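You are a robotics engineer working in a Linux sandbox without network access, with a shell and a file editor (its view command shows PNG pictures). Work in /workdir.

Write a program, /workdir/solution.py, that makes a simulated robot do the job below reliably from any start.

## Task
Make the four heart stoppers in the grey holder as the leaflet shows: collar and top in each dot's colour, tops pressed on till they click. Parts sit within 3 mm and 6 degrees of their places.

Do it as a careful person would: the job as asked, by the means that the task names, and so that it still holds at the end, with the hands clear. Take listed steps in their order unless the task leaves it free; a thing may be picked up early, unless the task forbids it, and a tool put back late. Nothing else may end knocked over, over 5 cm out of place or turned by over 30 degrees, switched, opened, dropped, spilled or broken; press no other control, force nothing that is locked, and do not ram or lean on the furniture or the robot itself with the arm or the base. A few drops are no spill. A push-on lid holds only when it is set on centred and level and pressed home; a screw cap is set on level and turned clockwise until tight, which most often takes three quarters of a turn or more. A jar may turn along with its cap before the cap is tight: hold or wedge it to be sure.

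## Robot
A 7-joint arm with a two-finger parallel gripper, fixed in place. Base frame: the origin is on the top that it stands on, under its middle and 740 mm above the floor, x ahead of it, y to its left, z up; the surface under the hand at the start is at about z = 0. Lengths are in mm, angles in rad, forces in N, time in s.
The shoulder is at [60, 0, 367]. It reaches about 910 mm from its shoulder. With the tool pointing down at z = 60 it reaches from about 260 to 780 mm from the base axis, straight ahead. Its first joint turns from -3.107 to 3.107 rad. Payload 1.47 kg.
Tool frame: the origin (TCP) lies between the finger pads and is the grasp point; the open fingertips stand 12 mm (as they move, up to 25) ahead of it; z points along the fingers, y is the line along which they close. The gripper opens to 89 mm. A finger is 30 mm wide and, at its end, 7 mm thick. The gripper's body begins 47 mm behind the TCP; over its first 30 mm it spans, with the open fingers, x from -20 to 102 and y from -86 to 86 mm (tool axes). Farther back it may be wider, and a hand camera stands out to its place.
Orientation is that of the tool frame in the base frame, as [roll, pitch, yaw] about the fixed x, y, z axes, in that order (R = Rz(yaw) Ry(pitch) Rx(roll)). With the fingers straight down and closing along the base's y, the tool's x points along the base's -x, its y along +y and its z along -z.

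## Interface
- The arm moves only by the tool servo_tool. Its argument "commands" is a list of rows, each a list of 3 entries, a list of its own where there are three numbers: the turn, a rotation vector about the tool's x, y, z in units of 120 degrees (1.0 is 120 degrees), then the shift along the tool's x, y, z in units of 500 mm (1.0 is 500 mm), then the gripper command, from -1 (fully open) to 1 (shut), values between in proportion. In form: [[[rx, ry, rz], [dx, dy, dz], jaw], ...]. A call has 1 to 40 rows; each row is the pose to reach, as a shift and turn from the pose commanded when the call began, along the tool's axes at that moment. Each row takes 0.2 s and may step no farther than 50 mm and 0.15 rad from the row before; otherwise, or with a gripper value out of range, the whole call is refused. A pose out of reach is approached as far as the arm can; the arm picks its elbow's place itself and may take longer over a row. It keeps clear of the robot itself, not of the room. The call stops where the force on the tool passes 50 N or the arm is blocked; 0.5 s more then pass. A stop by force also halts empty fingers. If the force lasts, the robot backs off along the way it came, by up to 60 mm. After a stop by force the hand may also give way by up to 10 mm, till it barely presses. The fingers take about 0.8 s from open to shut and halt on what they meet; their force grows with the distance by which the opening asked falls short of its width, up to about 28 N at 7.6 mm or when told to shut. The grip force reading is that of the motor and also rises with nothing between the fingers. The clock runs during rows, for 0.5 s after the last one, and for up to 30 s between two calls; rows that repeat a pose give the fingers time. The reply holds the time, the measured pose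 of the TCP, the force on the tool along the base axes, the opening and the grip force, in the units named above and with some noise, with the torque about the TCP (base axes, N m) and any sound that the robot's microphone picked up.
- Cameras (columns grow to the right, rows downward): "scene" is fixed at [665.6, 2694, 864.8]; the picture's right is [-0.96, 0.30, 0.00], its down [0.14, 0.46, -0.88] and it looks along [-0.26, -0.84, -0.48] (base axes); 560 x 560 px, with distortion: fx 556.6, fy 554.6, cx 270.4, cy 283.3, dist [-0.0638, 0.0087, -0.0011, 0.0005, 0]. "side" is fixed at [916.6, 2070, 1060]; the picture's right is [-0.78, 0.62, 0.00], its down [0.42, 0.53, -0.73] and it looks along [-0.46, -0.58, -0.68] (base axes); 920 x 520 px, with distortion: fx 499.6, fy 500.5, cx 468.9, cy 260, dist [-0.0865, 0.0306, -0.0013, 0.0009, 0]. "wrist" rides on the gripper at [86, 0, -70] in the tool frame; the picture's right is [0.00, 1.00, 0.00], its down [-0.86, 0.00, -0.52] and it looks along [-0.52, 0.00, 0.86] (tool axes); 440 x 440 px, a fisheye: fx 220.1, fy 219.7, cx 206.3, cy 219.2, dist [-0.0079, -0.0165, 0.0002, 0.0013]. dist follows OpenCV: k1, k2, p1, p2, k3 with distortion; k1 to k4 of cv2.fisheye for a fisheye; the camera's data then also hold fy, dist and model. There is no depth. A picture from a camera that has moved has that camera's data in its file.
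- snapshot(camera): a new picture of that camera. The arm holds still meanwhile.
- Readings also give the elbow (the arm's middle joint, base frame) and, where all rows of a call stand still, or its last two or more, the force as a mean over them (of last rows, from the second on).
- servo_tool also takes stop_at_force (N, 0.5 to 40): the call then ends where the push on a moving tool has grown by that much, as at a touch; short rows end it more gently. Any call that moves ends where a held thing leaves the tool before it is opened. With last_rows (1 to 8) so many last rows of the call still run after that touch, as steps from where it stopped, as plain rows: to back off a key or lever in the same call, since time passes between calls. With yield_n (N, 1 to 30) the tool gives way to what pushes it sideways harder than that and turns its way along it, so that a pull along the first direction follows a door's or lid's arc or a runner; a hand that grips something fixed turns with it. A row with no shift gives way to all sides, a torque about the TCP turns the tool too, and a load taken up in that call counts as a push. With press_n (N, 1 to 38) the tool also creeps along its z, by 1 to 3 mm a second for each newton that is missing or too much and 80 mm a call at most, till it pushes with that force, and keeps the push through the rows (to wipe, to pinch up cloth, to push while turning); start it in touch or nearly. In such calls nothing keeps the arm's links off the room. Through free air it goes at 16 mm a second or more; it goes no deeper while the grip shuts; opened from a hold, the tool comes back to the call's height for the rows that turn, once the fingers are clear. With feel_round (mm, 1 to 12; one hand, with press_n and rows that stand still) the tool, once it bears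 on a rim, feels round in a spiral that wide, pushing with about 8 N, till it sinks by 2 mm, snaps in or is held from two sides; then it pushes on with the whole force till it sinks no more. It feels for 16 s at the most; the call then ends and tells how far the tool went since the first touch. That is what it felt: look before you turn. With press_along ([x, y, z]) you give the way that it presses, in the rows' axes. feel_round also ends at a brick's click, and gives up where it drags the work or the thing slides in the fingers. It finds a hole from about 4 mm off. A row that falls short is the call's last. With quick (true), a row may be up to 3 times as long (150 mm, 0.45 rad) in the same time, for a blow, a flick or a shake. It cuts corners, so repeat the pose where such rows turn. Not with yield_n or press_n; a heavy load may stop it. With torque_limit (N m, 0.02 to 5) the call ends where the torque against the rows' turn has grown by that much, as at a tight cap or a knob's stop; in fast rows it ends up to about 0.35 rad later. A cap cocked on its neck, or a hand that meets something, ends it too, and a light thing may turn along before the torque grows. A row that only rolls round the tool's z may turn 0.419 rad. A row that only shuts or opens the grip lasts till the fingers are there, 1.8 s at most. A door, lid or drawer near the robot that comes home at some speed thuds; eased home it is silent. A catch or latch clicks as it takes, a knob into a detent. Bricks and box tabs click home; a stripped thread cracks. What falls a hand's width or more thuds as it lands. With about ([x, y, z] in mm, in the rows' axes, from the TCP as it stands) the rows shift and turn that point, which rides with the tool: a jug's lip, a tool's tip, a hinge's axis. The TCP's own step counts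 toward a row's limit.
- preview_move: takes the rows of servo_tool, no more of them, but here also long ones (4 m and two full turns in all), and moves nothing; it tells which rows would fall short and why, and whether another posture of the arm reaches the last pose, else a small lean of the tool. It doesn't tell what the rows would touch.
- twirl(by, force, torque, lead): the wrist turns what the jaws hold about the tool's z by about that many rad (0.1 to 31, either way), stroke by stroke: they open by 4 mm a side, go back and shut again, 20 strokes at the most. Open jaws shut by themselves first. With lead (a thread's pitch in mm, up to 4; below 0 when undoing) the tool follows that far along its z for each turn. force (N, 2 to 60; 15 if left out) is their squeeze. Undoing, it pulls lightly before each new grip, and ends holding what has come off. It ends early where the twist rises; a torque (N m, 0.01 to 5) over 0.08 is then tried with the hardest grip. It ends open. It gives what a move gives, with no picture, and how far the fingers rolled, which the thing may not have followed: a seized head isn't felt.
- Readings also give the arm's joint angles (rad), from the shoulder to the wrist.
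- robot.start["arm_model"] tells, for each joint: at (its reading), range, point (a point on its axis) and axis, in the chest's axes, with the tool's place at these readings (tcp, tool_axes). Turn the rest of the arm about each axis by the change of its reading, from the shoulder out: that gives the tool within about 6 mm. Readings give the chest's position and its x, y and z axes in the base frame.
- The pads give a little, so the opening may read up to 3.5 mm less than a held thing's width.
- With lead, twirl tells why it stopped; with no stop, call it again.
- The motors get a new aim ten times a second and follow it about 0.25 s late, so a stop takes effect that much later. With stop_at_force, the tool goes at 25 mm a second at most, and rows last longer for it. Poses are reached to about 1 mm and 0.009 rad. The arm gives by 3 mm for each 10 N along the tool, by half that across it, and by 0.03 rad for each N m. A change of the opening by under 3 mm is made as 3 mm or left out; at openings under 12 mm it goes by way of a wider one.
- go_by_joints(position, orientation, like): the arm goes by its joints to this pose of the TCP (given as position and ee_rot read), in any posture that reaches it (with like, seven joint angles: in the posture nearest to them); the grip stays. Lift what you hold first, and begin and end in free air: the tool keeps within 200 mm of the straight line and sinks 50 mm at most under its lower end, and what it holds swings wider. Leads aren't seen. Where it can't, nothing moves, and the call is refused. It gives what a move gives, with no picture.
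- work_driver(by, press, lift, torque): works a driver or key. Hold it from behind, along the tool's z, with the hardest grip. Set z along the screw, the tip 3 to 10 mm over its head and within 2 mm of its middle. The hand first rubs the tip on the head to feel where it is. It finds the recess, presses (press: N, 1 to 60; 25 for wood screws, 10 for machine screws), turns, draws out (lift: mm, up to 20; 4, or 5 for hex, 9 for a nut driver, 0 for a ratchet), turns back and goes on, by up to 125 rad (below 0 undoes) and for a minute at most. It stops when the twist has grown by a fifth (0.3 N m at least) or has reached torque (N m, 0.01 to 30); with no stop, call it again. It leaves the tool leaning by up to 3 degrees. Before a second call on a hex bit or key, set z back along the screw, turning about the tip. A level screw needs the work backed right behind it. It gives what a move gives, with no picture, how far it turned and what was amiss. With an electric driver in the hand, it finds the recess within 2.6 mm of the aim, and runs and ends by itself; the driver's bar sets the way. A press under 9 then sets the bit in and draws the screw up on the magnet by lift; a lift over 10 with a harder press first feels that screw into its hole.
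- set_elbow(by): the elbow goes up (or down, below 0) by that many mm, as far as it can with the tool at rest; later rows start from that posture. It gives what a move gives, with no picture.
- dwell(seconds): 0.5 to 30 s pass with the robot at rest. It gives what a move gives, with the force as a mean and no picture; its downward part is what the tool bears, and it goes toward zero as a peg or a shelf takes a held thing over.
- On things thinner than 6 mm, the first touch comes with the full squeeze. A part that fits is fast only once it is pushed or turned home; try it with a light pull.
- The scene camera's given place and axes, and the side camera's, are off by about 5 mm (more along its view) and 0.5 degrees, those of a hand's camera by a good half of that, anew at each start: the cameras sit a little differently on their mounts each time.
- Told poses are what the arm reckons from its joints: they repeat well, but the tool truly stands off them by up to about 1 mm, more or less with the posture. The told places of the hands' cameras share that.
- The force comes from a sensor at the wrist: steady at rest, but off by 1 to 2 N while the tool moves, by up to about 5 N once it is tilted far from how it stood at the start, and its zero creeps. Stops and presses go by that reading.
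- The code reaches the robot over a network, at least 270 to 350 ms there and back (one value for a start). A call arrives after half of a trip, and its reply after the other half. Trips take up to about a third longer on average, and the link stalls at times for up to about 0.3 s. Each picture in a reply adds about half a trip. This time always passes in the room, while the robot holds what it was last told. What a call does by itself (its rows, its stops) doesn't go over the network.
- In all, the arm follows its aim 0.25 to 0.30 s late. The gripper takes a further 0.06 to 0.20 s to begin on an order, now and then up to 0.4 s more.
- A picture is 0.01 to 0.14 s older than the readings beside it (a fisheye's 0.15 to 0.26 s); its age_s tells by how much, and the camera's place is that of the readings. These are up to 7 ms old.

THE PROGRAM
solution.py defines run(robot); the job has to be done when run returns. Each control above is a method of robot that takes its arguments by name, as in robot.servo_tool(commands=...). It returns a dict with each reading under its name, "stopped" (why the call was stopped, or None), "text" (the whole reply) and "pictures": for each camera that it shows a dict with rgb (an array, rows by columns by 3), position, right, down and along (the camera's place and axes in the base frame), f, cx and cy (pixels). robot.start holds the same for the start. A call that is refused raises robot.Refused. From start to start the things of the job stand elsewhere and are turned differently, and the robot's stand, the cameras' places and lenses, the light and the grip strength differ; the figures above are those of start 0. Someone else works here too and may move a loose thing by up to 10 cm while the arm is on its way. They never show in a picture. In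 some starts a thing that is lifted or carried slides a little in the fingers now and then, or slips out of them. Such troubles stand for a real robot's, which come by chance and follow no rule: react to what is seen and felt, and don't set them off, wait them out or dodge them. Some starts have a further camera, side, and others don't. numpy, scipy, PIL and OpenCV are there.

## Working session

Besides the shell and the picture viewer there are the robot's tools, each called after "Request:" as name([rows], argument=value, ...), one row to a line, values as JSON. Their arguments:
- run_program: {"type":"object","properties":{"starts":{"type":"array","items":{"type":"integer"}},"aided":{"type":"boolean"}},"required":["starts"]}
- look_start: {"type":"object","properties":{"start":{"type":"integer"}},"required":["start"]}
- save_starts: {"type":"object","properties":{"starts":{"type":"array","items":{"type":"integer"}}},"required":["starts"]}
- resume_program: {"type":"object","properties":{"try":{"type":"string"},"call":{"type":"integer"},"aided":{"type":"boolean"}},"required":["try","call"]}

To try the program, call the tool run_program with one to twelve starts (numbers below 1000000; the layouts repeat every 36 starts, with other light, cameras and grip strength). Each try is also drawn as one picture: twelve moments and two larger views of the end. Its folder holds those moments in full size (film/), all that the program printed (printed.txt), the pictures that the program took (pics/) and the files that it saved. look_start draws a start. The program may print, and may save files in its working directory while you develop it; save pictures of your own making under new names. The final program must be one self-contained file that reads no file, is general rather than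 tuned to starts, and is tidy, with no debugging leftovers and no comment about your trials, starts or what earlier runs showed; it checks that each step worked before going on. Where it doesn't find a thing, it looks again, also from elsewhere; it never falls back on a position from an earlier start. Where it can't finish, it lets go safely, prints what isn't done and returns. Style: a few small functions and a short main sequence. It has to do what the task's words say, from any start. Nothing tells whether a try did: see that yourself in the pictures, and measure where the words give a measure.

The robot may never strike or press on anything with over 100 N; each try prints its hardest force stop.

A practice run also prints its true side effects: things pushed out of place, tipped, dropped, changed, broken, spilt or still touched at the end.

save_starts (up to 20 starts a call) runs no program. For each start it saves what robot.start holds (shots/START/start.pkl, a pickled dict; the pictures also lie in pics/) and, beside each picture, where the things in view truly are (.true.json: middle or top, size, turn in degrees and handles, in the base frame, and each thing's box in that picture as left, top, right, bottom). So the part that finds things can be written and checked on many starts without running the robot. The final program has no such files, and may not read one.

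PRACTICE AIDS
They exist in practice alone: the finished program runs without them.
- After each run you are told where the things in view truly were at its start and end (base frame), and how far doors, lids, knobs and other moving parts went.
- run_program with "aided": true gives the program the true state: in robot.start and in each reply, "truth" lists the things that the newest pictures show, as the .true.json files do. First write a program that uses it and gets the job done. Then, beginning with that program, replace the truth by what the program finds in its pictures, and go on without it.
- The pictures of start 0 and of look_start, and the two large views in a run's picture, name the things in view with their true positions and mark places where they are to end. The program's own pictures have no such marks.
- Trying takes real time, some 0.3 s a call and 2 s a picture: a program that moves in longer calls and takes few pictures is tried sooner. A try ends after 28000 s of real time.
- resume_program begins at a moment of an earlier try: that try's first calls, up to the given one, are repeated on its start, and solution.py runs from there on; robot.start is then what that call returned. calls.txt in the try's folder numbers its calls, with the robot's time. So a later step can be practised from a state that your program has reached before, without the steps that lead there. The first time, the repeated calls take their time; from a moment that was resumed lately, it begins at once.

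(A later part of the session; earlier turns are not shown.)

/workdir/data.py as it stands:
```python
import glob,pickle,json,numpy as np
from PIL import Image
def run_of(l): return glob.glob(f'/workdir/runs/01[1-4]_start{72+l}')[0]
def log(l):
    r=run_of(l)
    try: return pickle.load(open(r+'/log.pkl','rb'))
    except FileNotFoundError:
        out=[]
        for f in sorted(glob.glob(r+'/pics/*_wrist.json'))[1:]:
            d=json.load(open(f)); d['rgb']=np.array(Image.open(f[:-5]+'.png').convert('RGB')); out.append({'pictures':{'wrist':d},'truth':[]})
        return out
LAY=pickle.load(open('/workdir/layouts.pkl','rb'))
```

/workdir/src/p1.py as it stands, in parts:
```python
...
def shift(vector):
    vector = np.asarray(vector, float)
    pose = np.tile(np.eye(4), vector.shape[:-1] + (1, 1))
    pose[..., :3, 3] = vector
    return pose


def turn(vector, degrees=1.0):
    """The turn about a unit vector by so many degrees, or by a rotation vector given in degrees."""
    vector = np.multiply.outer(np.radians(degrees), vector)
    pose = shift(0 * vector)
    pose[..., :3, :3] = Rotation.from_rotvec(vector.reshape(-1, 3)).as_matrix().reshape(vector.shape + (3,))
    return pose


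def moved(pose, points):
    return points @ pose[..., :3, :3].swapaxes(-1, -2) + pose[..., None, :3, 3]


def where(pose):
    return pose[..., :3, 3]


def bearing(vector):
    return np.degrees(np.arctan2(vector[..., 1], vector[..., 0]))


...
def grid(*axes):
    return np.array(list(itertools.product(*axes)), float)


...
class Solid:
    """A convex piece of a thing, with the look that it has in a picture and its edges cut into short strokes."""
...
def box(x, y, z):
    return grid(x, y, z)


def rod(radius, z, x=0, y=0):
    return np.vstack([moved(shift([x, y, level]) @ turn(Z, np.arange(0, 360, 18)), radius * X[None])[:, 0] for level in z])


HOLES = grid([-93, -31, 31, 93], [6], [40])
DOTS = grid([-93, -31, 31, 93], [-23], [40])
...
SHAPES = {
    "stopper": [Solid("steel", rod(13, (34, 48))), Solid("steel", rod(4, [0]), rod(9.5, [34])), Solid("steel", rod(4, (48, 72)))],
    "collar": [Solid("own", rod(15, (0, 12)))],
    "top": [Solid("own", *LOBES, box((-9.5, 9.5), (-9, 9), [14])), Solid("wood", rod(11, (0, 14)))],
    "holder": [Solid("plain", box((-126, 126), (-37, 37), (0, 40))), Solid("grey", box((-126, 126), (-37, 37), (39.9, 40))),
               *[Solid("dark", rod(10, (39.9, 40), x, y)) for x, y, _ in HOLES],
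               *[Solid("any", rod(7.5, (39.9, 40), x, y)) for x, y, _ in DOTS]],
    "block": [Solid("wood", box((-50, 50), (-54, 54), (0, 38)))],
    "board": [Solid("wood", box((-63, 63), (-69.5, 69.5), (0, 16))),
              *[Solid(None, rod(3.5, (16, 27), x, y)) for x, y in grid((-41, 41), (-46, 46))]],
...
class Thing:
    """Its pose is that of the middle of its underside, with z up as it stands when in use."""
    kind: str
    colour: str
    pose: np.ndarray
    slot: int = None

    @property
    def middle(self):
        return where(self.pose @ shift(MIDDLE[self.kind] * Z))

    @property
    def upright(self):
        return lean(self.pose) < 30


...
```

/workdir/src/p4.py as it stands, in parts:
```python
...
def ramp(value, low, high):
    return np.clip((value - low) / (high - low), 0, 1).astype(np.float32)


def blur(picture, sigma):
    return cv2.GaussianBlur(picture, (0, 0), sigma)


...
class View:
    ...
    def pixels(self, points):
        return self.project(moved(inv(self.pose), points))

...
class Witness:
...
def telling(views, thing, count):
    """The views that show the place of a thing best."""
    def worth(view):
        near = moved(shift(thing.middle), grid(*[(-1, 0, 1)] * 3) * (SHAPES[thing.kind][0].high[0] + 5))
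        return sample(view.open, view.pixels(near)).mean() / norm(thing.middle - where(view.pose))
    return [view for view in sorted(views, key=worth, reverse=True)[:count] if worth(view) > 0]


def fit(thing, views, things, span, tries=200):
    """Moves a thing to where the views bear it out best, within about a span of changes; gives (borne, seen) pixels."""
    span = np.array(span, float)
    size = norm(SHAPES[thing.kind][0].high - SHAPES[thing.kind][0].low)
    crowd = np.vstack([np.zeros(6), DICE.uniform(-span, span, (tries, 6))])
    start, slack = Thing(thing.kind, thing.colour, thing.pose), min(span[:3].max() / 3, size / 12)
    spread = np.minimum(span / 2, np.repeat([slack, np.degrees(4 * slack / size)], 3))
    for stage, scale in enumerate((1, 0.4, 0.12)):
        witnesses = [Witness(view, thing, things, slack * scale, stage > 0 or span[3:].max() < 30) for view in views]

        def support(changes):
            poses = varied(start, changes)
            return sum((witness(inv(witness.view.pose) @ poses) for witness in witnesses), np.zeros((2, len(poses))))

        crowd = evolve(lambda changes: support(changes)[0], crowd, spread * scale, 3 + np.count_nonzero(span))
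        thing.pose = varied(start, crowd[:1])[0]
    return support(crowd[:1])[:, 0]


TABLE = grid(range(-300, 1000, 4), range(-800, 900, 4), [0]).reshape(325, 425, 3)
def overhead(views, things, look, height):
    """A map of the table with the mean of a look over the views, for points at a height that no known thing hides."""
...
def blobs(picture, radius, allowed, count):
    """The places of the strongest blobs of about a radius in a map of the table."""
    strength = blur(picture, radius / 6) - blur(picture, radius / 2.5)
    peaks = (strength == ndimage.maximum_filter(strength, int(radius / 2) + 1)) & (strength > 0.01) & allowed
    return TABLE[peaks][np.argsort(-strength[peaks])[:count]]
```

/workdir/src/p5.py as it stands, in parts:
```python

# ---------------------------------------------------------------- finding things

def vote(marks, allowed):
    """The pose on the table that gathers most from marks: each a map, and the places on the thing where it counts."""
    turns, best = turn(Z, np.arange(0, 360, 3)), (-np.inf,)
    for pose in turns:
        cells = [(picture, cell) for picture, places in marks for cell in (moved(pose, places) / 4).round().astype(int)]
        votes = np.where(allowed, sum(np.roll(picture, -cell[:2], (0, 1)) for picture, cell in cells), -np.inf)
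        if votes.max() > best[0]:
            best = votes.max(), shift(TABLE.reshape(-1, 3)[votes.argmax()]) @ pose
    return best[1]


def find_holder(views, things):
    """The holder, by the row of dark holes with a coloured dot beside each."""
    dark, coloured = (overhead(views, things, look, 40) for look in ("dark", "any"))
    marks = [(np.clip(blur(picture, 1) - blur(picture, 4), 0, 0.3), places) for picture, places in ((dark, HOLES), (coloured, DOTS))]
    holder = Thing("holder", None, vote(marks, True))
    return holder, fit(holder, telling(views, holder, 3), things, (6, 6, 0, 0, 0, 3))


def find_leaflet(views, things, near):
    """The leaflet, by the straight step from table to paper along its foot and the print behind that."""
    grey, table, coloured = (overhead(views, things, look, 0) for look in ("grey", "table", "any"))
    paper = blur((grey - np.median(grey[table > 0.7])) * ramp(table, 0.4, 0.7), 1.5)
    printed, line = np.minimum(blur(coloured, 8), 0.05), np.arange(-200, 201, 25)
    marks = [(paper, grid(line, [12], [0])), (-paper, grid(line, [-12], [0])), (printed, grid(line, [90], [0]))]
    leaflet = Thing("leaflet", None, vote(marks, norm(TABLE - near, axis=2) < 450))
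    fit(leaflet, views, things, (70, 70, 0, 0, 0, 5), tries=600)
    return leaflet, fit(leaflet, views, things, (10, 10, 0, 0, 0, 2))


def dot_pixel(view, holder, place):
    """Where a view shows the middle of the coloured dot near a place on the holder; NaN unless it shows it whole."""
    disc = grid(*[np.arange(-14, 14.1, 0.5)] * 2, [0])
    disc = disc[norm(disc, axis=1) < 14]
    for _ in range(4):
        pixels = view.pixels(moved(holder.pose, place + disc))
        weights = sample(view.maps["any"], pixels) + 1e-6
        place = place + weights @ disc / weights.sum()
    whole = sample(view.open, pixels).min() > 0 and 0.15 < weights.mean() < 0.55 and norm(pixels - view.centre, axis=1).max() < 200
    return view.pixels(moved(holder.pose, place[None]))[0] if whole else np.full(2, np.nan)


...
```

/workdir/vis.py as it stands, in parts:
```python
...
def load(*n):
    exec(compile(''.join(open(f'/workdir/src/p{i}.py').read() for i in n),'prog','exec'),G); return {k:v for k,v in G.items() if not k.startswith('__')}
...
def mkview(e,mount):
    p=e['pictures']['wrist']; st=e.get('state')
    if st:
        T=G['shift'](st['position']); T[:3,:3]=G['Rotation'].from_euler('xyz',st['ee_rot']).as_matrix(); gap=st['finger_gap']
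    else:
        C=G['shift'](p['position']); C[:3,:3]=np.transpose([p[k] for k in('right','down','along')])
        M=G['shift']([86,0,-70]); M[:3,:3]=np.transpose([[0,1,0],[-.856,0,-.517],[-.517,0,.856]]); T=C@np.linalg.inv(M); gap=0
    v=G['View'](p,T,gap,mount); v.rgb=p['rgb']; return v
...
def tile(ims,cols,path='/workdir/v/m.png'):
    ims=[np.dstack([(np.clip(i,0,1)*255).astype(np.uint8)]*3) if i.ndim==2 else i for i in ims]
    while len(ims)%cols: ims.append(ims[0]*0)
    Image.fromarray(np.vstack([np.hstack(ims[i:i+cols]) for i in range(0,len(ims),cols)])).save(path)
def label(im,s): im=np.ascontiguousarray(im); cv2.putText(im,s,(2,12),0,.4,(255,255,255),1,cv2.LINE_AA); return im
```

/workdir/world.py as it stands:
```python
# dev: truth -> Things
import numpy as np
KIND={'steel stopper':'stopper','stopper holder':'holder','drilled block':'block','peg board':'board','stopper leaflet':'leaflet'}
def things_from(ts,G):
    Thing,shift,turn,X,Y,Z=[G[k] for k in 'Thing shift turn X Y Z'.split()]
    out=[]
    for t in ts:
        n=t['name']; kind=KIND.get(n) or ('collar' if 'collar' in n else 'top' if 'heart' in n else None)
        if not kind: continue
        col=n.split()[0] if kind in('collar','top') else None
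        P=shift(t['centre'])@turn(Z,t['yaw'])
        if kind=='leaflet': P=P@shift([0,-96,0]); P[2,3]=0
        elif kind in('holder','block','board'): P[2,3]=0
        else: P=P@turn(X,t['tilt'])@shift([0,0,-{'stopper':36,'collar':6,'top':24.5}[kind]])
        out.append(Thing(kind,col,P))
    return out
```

View /workdir/v/m.png

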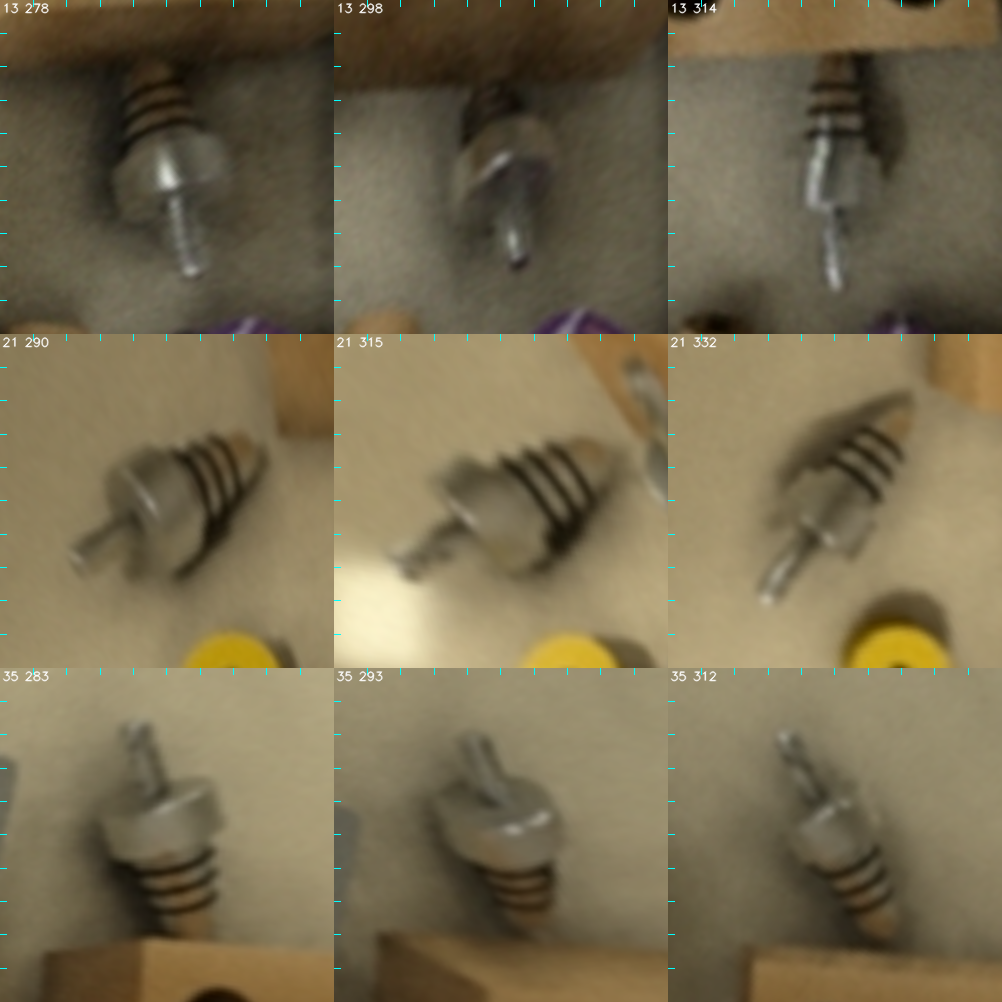

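```bash
cd /workdir && export OMP_NUM_THREADS=1 OPENBLAS_NUM_THREADS=1 && cat > t9.py <<'E'
from vis import *
globals().update(load(1,2,3,4,5))
def setup(l):
    mount,HP,LP=pickle.load(open(f'v/cal{l}.pkl','rb')); V=[mkview(e,mount) for e in log(l)]; th=things_from(LAY[l],G)
    if l==8: LP=shift([450,486,0])
    return V,th,[Thing('stand',None,np.eye(4)),Thing('holder',None,HP),Thing('leaflet',None,LP)]
if __name__=='__main__':
    ims=[]
    for l in map(int,sys.argv[1:]):
        V,th,things=setup(l); H=things[1]; c=((H.middle[:2]+[300,800])/4)
        def cr(m,pts=()):
            m=np.dstack([(np.clip(m,0,1)*255).astype(np.uint8)]*3)
            for p in pts: cv2.circle(m,(int((p[1]+800)/4),int((p[0]+300)/4)),11,(0,160,0))
            return cv2.resize(cv2.getRectSubPix(m,(250,250),(c[1],c[0])),(360,360))
        S=[t.middle for t in th if t.kind=='stopper']
        ims+=[label(cr(overhead(V,things,'wood',25)),str(l)),cr(overhead(V,things,'dark',18)*2,S),cr(overhead(V,things,'grey',48)*2-.8,S),cr(overhead(V,things,'busy',45)*2,S),cr(overhead(V,things,'any',14))]
    tile(ims,5)
E
python t9.py 1 7 13 20
```

```text
(no output)
```

View /workdir/v/m.png

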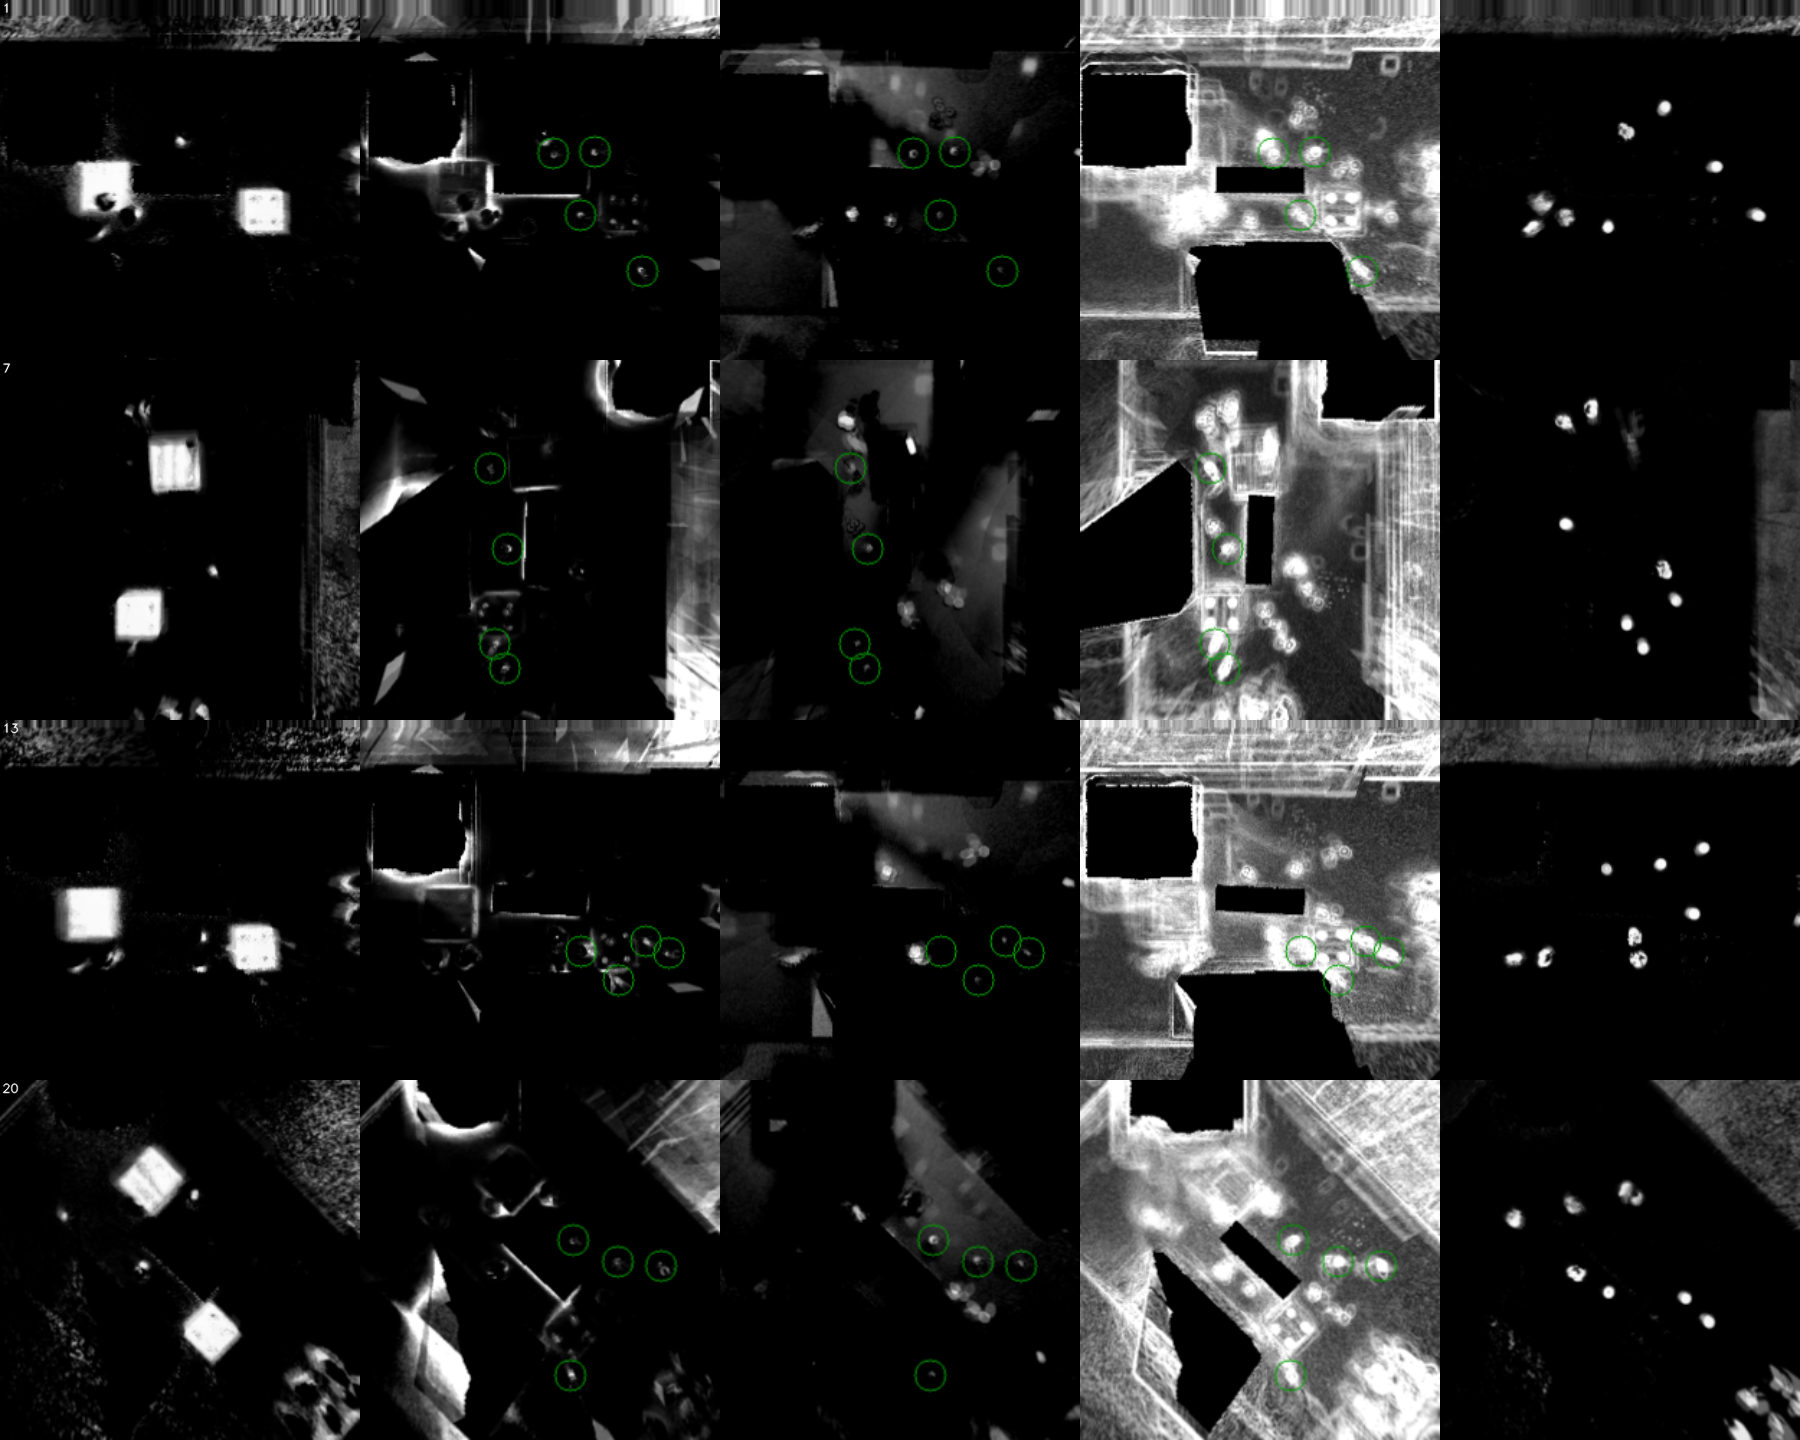

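```bash
cd /workdir && export OMP_NUM_THREADS=1 OPENBLAS_NUM_THREADS=1 && cat > t10.py <<'E'
from t9 import *
acc={'block':[],'board':[]}
for l in (2,3,5,10,12,15,16,17,18,20,22,25,30):
    V,th,things=setup(l)
    for t in th:
        if t.kind in acc:
            z={'block':38,'board':16}[t.kind]
            for v in telling(V,t,2):
                P=grid(np.arange(80,-80,-.25),np.arange(-80,80,.25),[z])[:,[1,0,2]]
                px=v.pixels(moved(t.pose,P)).astype(np.float32).reshape(640,640,2)
                im=cv2.remap(v.rgb,px,None,cv2.INTER_CUBIC).astype(np.float32); acc[t.kind].append(im/np.median(im))
ims=[(np.median(a,0)*100).clip(0,255).astype(np.uint8) for a in acc.values()]
for im in ims:
    for k in range(0,640,40): im[k,::4]=(0,255,255); im[::4,k]=(0,255,255)
tile(ims,2)
E
python t10.py
```

```text
(no output)
```

View /workdir/v/m.png

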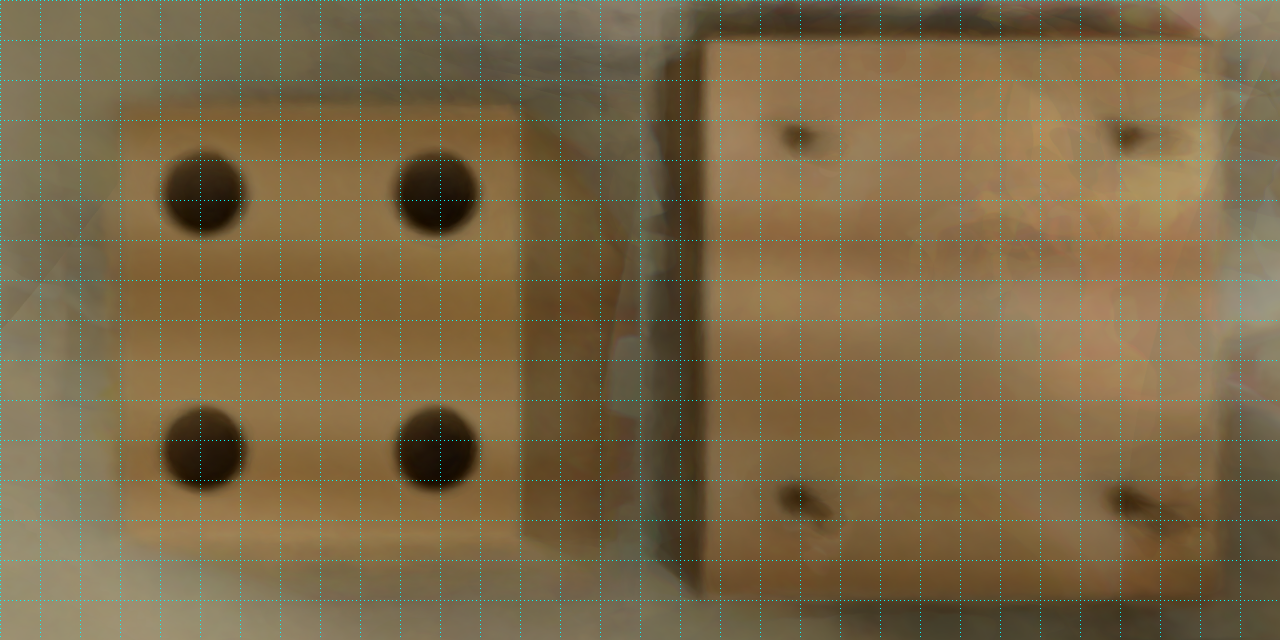

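```bash
cd /workdir && export OMP_NUM_THREADS=1 OPENBLAS_NUM_THREADS=1 && python - <<'E'
s=open('src/p1.py').read()
s=s.replace('''"block": [Solid("wood", box((-50, 50), (-54, 54), (0, 38)))],''','''"block": [Solid("wood", box((-50, 50), (-54, 54), (0, 38))),
              *[Solid("dark", rod(10.5, (37.9, 38), x, y)) for x, y in grid((-29, 29), (-32, 32))]],''')
s=s.replace("box((-63, 63), (-69.5, 69.5), (0, 16))","box((-64, 64), (-70, 70), (0, 16))")
open('src/p1.py','w').write(s)
s=open('src/p5.py').read()
i=s.index('def dot_pixel')
s='''

# ---------------------------------------------------------------- finding things

def votes(marks, allowed, count):
    """The poses on the table that gather most from marks: each a map, and the places on the thing where it counts."""
    best, angles = np.full(TABLE.shape[:2], -np.inf), np.zeros(TABLE.shape[:2])
    for angle in range(0, 360, 3):
        cells = [(picture, cell) for picture, places in marks for cell in (moved(turn(Z, angle), places) / 4).round().astype(int)]
        tally = sum(np.roll(picture, -cell[:2], (0, 1)) for picture, cell in cells)
        best, angles = np.maximum(best, tally), np.where(tally > best, angle, angles)
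    peaks = (best == ndimage.maximum_filter(best, 25)) & allowed
    return (shift(TABLE[peaks]) @ turn(Z, angles[peaks]))[np.argsort(-best[peaks])[:count]]


def ranked(kind, colour, guesses, views, things, count=4):
    """Things fitted from guesses (a pose and a span) to so many views each, the surest first."""
    found = []
    for pose, span in guesses:
        found.append(Thing(kind, colour, pose))
        fit(found[-1], telling(views, found[-1], count), things, span)
    return sorted(found, key=lambda thing: -thing.sureness)


def find_holder(views, things, allowed):
    """The holder, by the row of dark holes with a coloured dot beside each."""
    dark, coloured = (overhead(views, things, look, 40) for look in ("dark", "any"))
    marks = [(np.clip(blur(picture, 1) - blur(picture, 4), 0, 0.3), places) for picture, places in ((dark, HOLES), (coloured, DOTS))]
    return ranked("holder", None, [(pose, (6, 6, 0, 0, 0, 3)) for pose in votes(marks, allowed, 2)], views, things)


def find_leaflet(views, things, allowed):
    """The leaflet, by the straight step from table to paper along its foot and the print behind that."""
    grey, table, coloured = (overhead(views, things, look, 0) for look in ("grey", "table", "any"))
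    paper = blur((grey - np.median(grey[table > 0.7])) * ramp(table, 0.4, 0.7), 1.5)
    printed, line = np.minimum(blur(coloured, 8), 0.05), np.arange(-200, 201, 25)
    marks = [(paper, grid(line, [12], [0])), (-paper, grid(line, [-12], [0])), (printed, grid(line, [90], [0]))]
    rough = ranked("leaflet", None, [(pose, (70, 70, 0, 0, 0, 5)) for pose in votes(marks, allowed, 5)], views, things, 8)
    return ranked("leaflet", None, [(leaflet.pose, (15, 15, 0, 0, 0, 2)) for leaflet in rough[:2]], views, things, 8)


def find_wood(kind, views, things, allowed):
    """The drilled block or the peg board, by wood just inside its rim and none just outside."""
    size = SHAPES[kind][0].high
    wood, rim = overhead(views, things, "wood", size[2]), np.array([way for way in grid(*[np.linspace(-1, 1, 5)] * 2, [0]) if abs(way).max() == 1])
    poses = votes([(wood, rim * (size - 8)), (-wood, rim * (size + 12))], allowed, 2)
    return ranked(kind, None, [(pose @ turn(Z, angle), (8, 8, 0, 0, 0, 6)) for pose in poses for angle in (0, 90)], views, things)


def find_tops(colour, views, things, allowed):
    """Tops that lie, lean or stand where there is a patch of their colour."""
    guesses = []
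    for place in blobs(overhead(views, things, colour, 24), 24, allowed, 3):
        guesses += [(shift(place + 17 * Z) @ turn(X, 90) @ shift(-24.5 * Z), (14, 14, 10, 25, 25, 180)),
                    (shift(place + 8 * Z), (14, 14, 12, 0, 0, 90))]
    return ranked("top", colour, guesses, views, things)


def find_collars(colour, views, things, allowed):
    places = blobs(overhead(views, things, colour, 8), 15, allowed, 3)
    return ranked("collar", colour, [(shift(place), (8, 8, 0, 0, 0, 0)) for place in places], views, things)


def find_stoppers(views, things, allowed):
    """Stoppers that stand or lie where there are edges and black rings that no known thing accounts for."""
    guesses = [(shift(place), (12, 12, 0, 0, 0, 0)) for place in blobs(overhead(views, things, "busy", 36), 20, allowed, 12)]
    guesses += [(shift(place + 14 * Z) @ turn(X, 77) @ shift(-41 * Z), (16, 16, 0, 0, 0, 180))
                for place in blobs(overhead(views, things, "busy", 14), 24, allowed, 8)]
    return ranked("stopper", None, guesses, views, things, 5)


'''+s[i:]
open('src/p5.py','w').write(s)
s=open('src/p4.py').read()
s=s.replace('''    return support(crowd[:1])[:, 0]''','''    borne, seen = support(crowd[:1])[:, 0]
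    thing.sureness = borne / (seen + 50); thing.dbg = borne, seen''')
s=s.replace("gives (borne, seen) pixels.","notes how sure that is.")
open('src/p4.py','w').write(s)
s=open('src/p1.py').read()
s=s.replace("    slot: int = None\n","    slot: int = None\n    sureness: float = 0\n")
open('src/p1.py','w').write(s)
E
cat > t11.py <<'E'
from t9 import *
def d(t,th):
    c=[o for o in th if o.kind==t.kind and o.colour==t.colour]
    if not c: return -1,None
    o=min(c,key=lambda o:norm(o.middle-t.middle)); return norm(o.middle-t.middle),o
def sh(r,th,n=3): return ' '.join(f'[{t.sureness:.2f} e{d(t,th)[0]:.1f}]' for t in r[:n])
if __name__=='__main__':
  for l in map(int,sys.argv[1:]):
    t0=time.time(); V,th,things=setup(l); H=things[1]; allowed=norm(TABLE-H.middle,axis=2)<480
    r=find_leaflet(V[:10],things[:2],allowed); s=f'{l} leaf {sh(r,th)}'; things[2]=r[0]
    for k in('block','board'):
        r=find_wood(k,V,things,allowed); things.append(r[0]); o=d(r[0],th)[1]; s+=f' {k} {sh(r,th)}'
        if o: s+=f' yaw {(bearing(r[0].pose[:3,0])-bearing(o.pose[:3,0])+90)%180-90:.1f}'
    print(s,f't{time.time()-t0:.0f}',flush=True); pickle.dump([(t.kind,t.colour,t.pose) for t in things],open(f'v/big{l}.pkl','wb'))
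E
cat > par.sh <<'E'
#!/bin/bash
# par.sh script layouts... : run on two cores
export OMP_NUM_THREADS=1 OPENBLAS_NUM_THREADS=1
s=$1; shift; a=("$@"); n=$(( (${#a[@]}+1)/2 ))
python $s ${a[@]:0:$n} > v/a.txt 2>&1 & python $s ${a[@]:$n} > v/b.txt 2>&1; wait; cat v/a.txt v/b.txt
E
chmod +x par.sh; ./par.sh t11.py $(seq 0 35)
```

```text
0 leaf [0.40 e-1.0] [0.40 e-1.0] block [0.76 e-1.0] [0.52 e-1.0] [0.23 e-1.0] board [1.13 e3.9] [0.60 e4.7] [0.10 e569.7] yaw -0.3 t10
1 leaf [0.30 e0.6] [0.11 e315.9] block [0.76 e0.3] [0.44 e4.4] [0.18 e436.4] yaw 0.2 board [0.52 e2.0] [0.37 e3.2] [0.07 e578.2] yaw 1.4 t9
2 leaf [0.33 e2.8] [0.11 e20.9] block [0.82 e1.2] [0.46 e4.2] [0.22 e454.3] yaw -0.0 board [0.80 e1.3] [0.48 e7.6] [0.07 e128.0] yaw -0.7 t9
3 leaf [0.33 e1.2] [0.13 e340.7] block [0.67 e1.5] [0.41 e5.2] [0.25 e507.1] yaw 0.2 board [0.72 e1.6] [0.49 e10.2] [0.21 e538.2] yaw 0.1 t10
4 leaf [0.31 e0.8] [0.14 e143.0] block [0.74 e0.6] [0.46 e4.4] [0.23 e441.8] yaw 0.1 board [0.74 e1.7] [0.46 e8.1] [0.10 e677.7] yaw -0.0 t10
5 leaf [0.33 e0.9] [0.07 e195.9] block [0.66 e0.5] [0.36 e2.9] [0.22 e449.6] yaw 0.3 board [0.86 e1.7] [0.47 e9.4] [0.17 e480.6] yaw 0.3 t11
6 leaf [0.34 e1.4] [0.09 e471.2] block [0.68 e1.0] [0.45 e5.1] [0.27 e428.0] yaw 0.6 board [0.74 e1.8] [0.37 e2.4] [0.16 e451.7] yaw 0.0 t9
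7 leaf [0.40 e3.6] [0.14 e525.6] block [0.78 e1.7] [0.46 e3.3] [0.24 e418.2] yaw -0.1 board [0.89 e2.3] [0.49 e10.1] [0.09 e650.1] yaw 0.5 t10
8 leaf [0.42 e-1.0] [0.20 e-1.0] block [0.56 e6.2] [0.44 e503.4] [0.40 e3.5] yaw -0.3 board [0.99 e-1.0] [0.71 e-1.0] [0.17 e-1.0] t10
9 leaf [0.34 e0.7] [0.11 e103.0] block [0.68 e1.2] [0.44 e4.7] [0.08 e424.1] yaw 0.1 board [0.73 e2.2] [0.45 e10.8] [0.17 e488.0] yaw 0.2 t11
10 leaf [0.33 e2.0] [0.08 e193.4] block [0.78 e0.9] [0.50 e5.3] [0.37 e406.2] yaw -0.1 board [0.99 e0.9] [0.62 e8.4] [0.05 e218.2] yaw -0.0 t10
11 leaf [0.28 e0.8] [0.08 e220.5] block [0.78 e0.9] [0.44 e5.6] [0.19 e459.1] yaw 0.2 board [0.67 e2.1] [0.49 e10.6] [0.08 e244.4] yaw 0.6 t10
12 leaf [0.29 e0.9] [0.08 e188.8] block [0.74 e1.2] [0.44 e4.6] [0.23 e434.1] yaw 0.2 board [0.83 e0.9] [0.48 e8.9] [0.10 e668.5] yaw 0.3 t10
13 leaf [0.29 e1.7] [0.11 e361.2] block [0.75 e1.1] [0.43 e2.9] [0.23 e455.1] yaw -0.4 board [0.82 e2.2] [0.47 e9.0] [0.11 e473.0] yaw 0.5 t11
14 leaf [0.30 e1.2] [0.09 e180.1] block [0.64 e2.0] [0.42 e3.9] [0.15 e517.7] yaw -0.0 board [0.83 e2.6] [0.54 e10.5] [0.12 e125.6] yaw -0.1 t9
15 leaf [0.37 e1.6] [0.09 e157.4] block [0.73 e1.5] [0.45 e3.7] [0.26 e482.5] yaw 0.1 board [0.78 e1.5] [0.53 e7.5] [0.08 e701.4] yaw -0.2 t8
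16 leaf [0.35 e1.6] [0.07 e243.3] block [0.69 e1.2] [0.43 e4.9] [0.29 e459.8] yaw 0.1 board [0.73 e2.5] [0.58 e9.4] [0.21 e489.9] yaw 0.0 t9
17 leaf [0.38 e1.7] [0.10 e244.8] block [0.80 e2.3] [0.48 e3.5] [0.29 e440.1] yaw 0.4 board [0.78 e1.3] [0.50 e8.5] [0.10 e116.2] yaw 0.6 t8
18 leaf [0.33 e2.2] [0.33 e2.3] block [0.70 e0.5] [0.46 e5.2] [0.23 e487.7] yaw -0.1 board [0.75 e2.8] [0.50 e9.9] [0.10 e712.8] yaw 0.3 t11
19 leaf [0.32 e1.8] [0.15 e671.6] block [0.68 e1.3] [0.40 e3.3] [0.31 e495.5] yaw -0.4 board [0.83 e1.5] [0.61 e9.0] [0.12 e702.2] yaw 0.1 t9
20 leaf [0.41 e1.8] [0.17 e217.2] block [0.71 e1.6] [0.42 e5.9] [0.16 e440.3] yaw 0.1 board [0.82 e1.1] [0.54 e9.7] [0.15 e467.2] yaw -0.2 t10
21 leaf [0.34 e0.2] [0.08 e251.6] block [0.74 e0.8] [0.42 e4.5] [0.17 e461.6] yaw 0.2 board [0.61 e1.2] [0.30 e9.6] [0.09 e689.4] yaw 0.1 t9
22 leaf [0.36 e2.2] [0.16 e42.2] block [0.78 e1.0] [0.43 e4.4] [0.26 e430.5] yaw -0.2 board [0.89 e2.5] [0.57 e8.5] [0.07 e129.5] yaw 0.6 t10
23 leaf [0.45 e1.9] [0.08 e207.8] block [0.69 e1.3] [0.44 e5.8] [0.22 e485.4] yaw -0.3 board [0.73 e1.2] [0.35 e2.1] [0.11 e716.9] yaw 0.4 t10
24 leaf [0.35 e2.4] [0.35 e2.4] block [0.64 e0.3] [0.43 e4.8] [0.25 e476.8] yaw -0.0 board [0.72 e2.7] [0.48 e10.1] [0.22 e498.4] yaw 0.3 t9
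25 leaf [0.40 e1.7] [0.18 e272.0] block [0.74 e1.4] [0.49 e4.1] [0.18 e479.1] yaw -0.3 board [0.88 e2.2] [0.55 e6.9] [0.09 e211.6] yaw -0.1 t10
26 leaf [0.32 e1.9] [0.07 e315.1] block [0.71 e1.6] [0.47 e3.7] [0.25 e389.2] yaw 0.2 board [0.71 e0.6] [0.53 e9.3] [0.19 e95.2] yaw -0.1 t11
27 leaf [0.30 e0.3] [0.09 e350.8] block [0.73 e1.3] [0.46 e4.5] [0.30 e441.6] yaw -0.1 board [0.81 e1.1] [0.56 e9.6] [0.16 e467.4] yaw 0.3 t11
28 leaf [0.33 e0.9] [0.15 e492.6] block [0.81 e1.7] [0.48 e5.9] [0.18 e493.8] yaw 0.1 board [0.95 e1.4] [0.50 e8.7] [0.21 e826.2] yaw 0.1 t11
29 leaf [0.30 e0.8] [0.06 e247.5] block [0.73 e1.2] [0.42 e5.5] [0.11 e453.1] yaw 0.0 board [0.86 e1.5] [0.43 e7.8] [0.25 e792.1] yaw -0.1 t9
30 leaf [0.28 e0.9] [0.11 e355.3] block [0.68 e0.3] [0.42 e3.8] [0.25 e442.7] yaw 0.1 board [0.82 e0.5] [0.52 e9.3] [0.06 e443.4] yaw 0.5 t10
31 leaf [0.43 e-1.0] [0.19 e-1.0] block [0.69 e3.5] [0.43 e2.4] [0.20 e442.6] yaw -0.4 board [0.94 e-1.0] [0.63 e-1.0] [0.18 e-1.0] t9
32 leaf [0.43 e2.2] [0.14 e568.6] block [0.77 e0.5] [0.49 e4.2] [0.29 e499.6] yaw 0.1 board [0.91 e1.1] [0.54 e8.7] [0.13 e624.9] yaw 0.5 t9
33 leaf [0.34 e1.1] [0.34 e1.2] block [0.75 e0.7] [0.47 e5.2] [0.26 e451.4] yaw -0.1 board [0.81 e1.1] [0.52 e8.9] [0.18 e476.9] yaw -0.4 t9
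34 leaf [0.30 e0.6] [0.09 e256.7] block [0.73 e2.0] [0.48 e4.4] [0.26 e436.9] yaw 0.3 board [0.70 e1.1] [0.47 e6.9] [0.13 e679.6] yaw 0.6 t9
35 leaf [0.42 e0.9] [0.16 e128.0] block [0.69 e1.0] [0.45 e5.3] [0.26 e469.0] yaw 0.6 board [0.83 e1.2] [0.51 e8.7] [0.29 e79.7] yaw 0.4 t8
```

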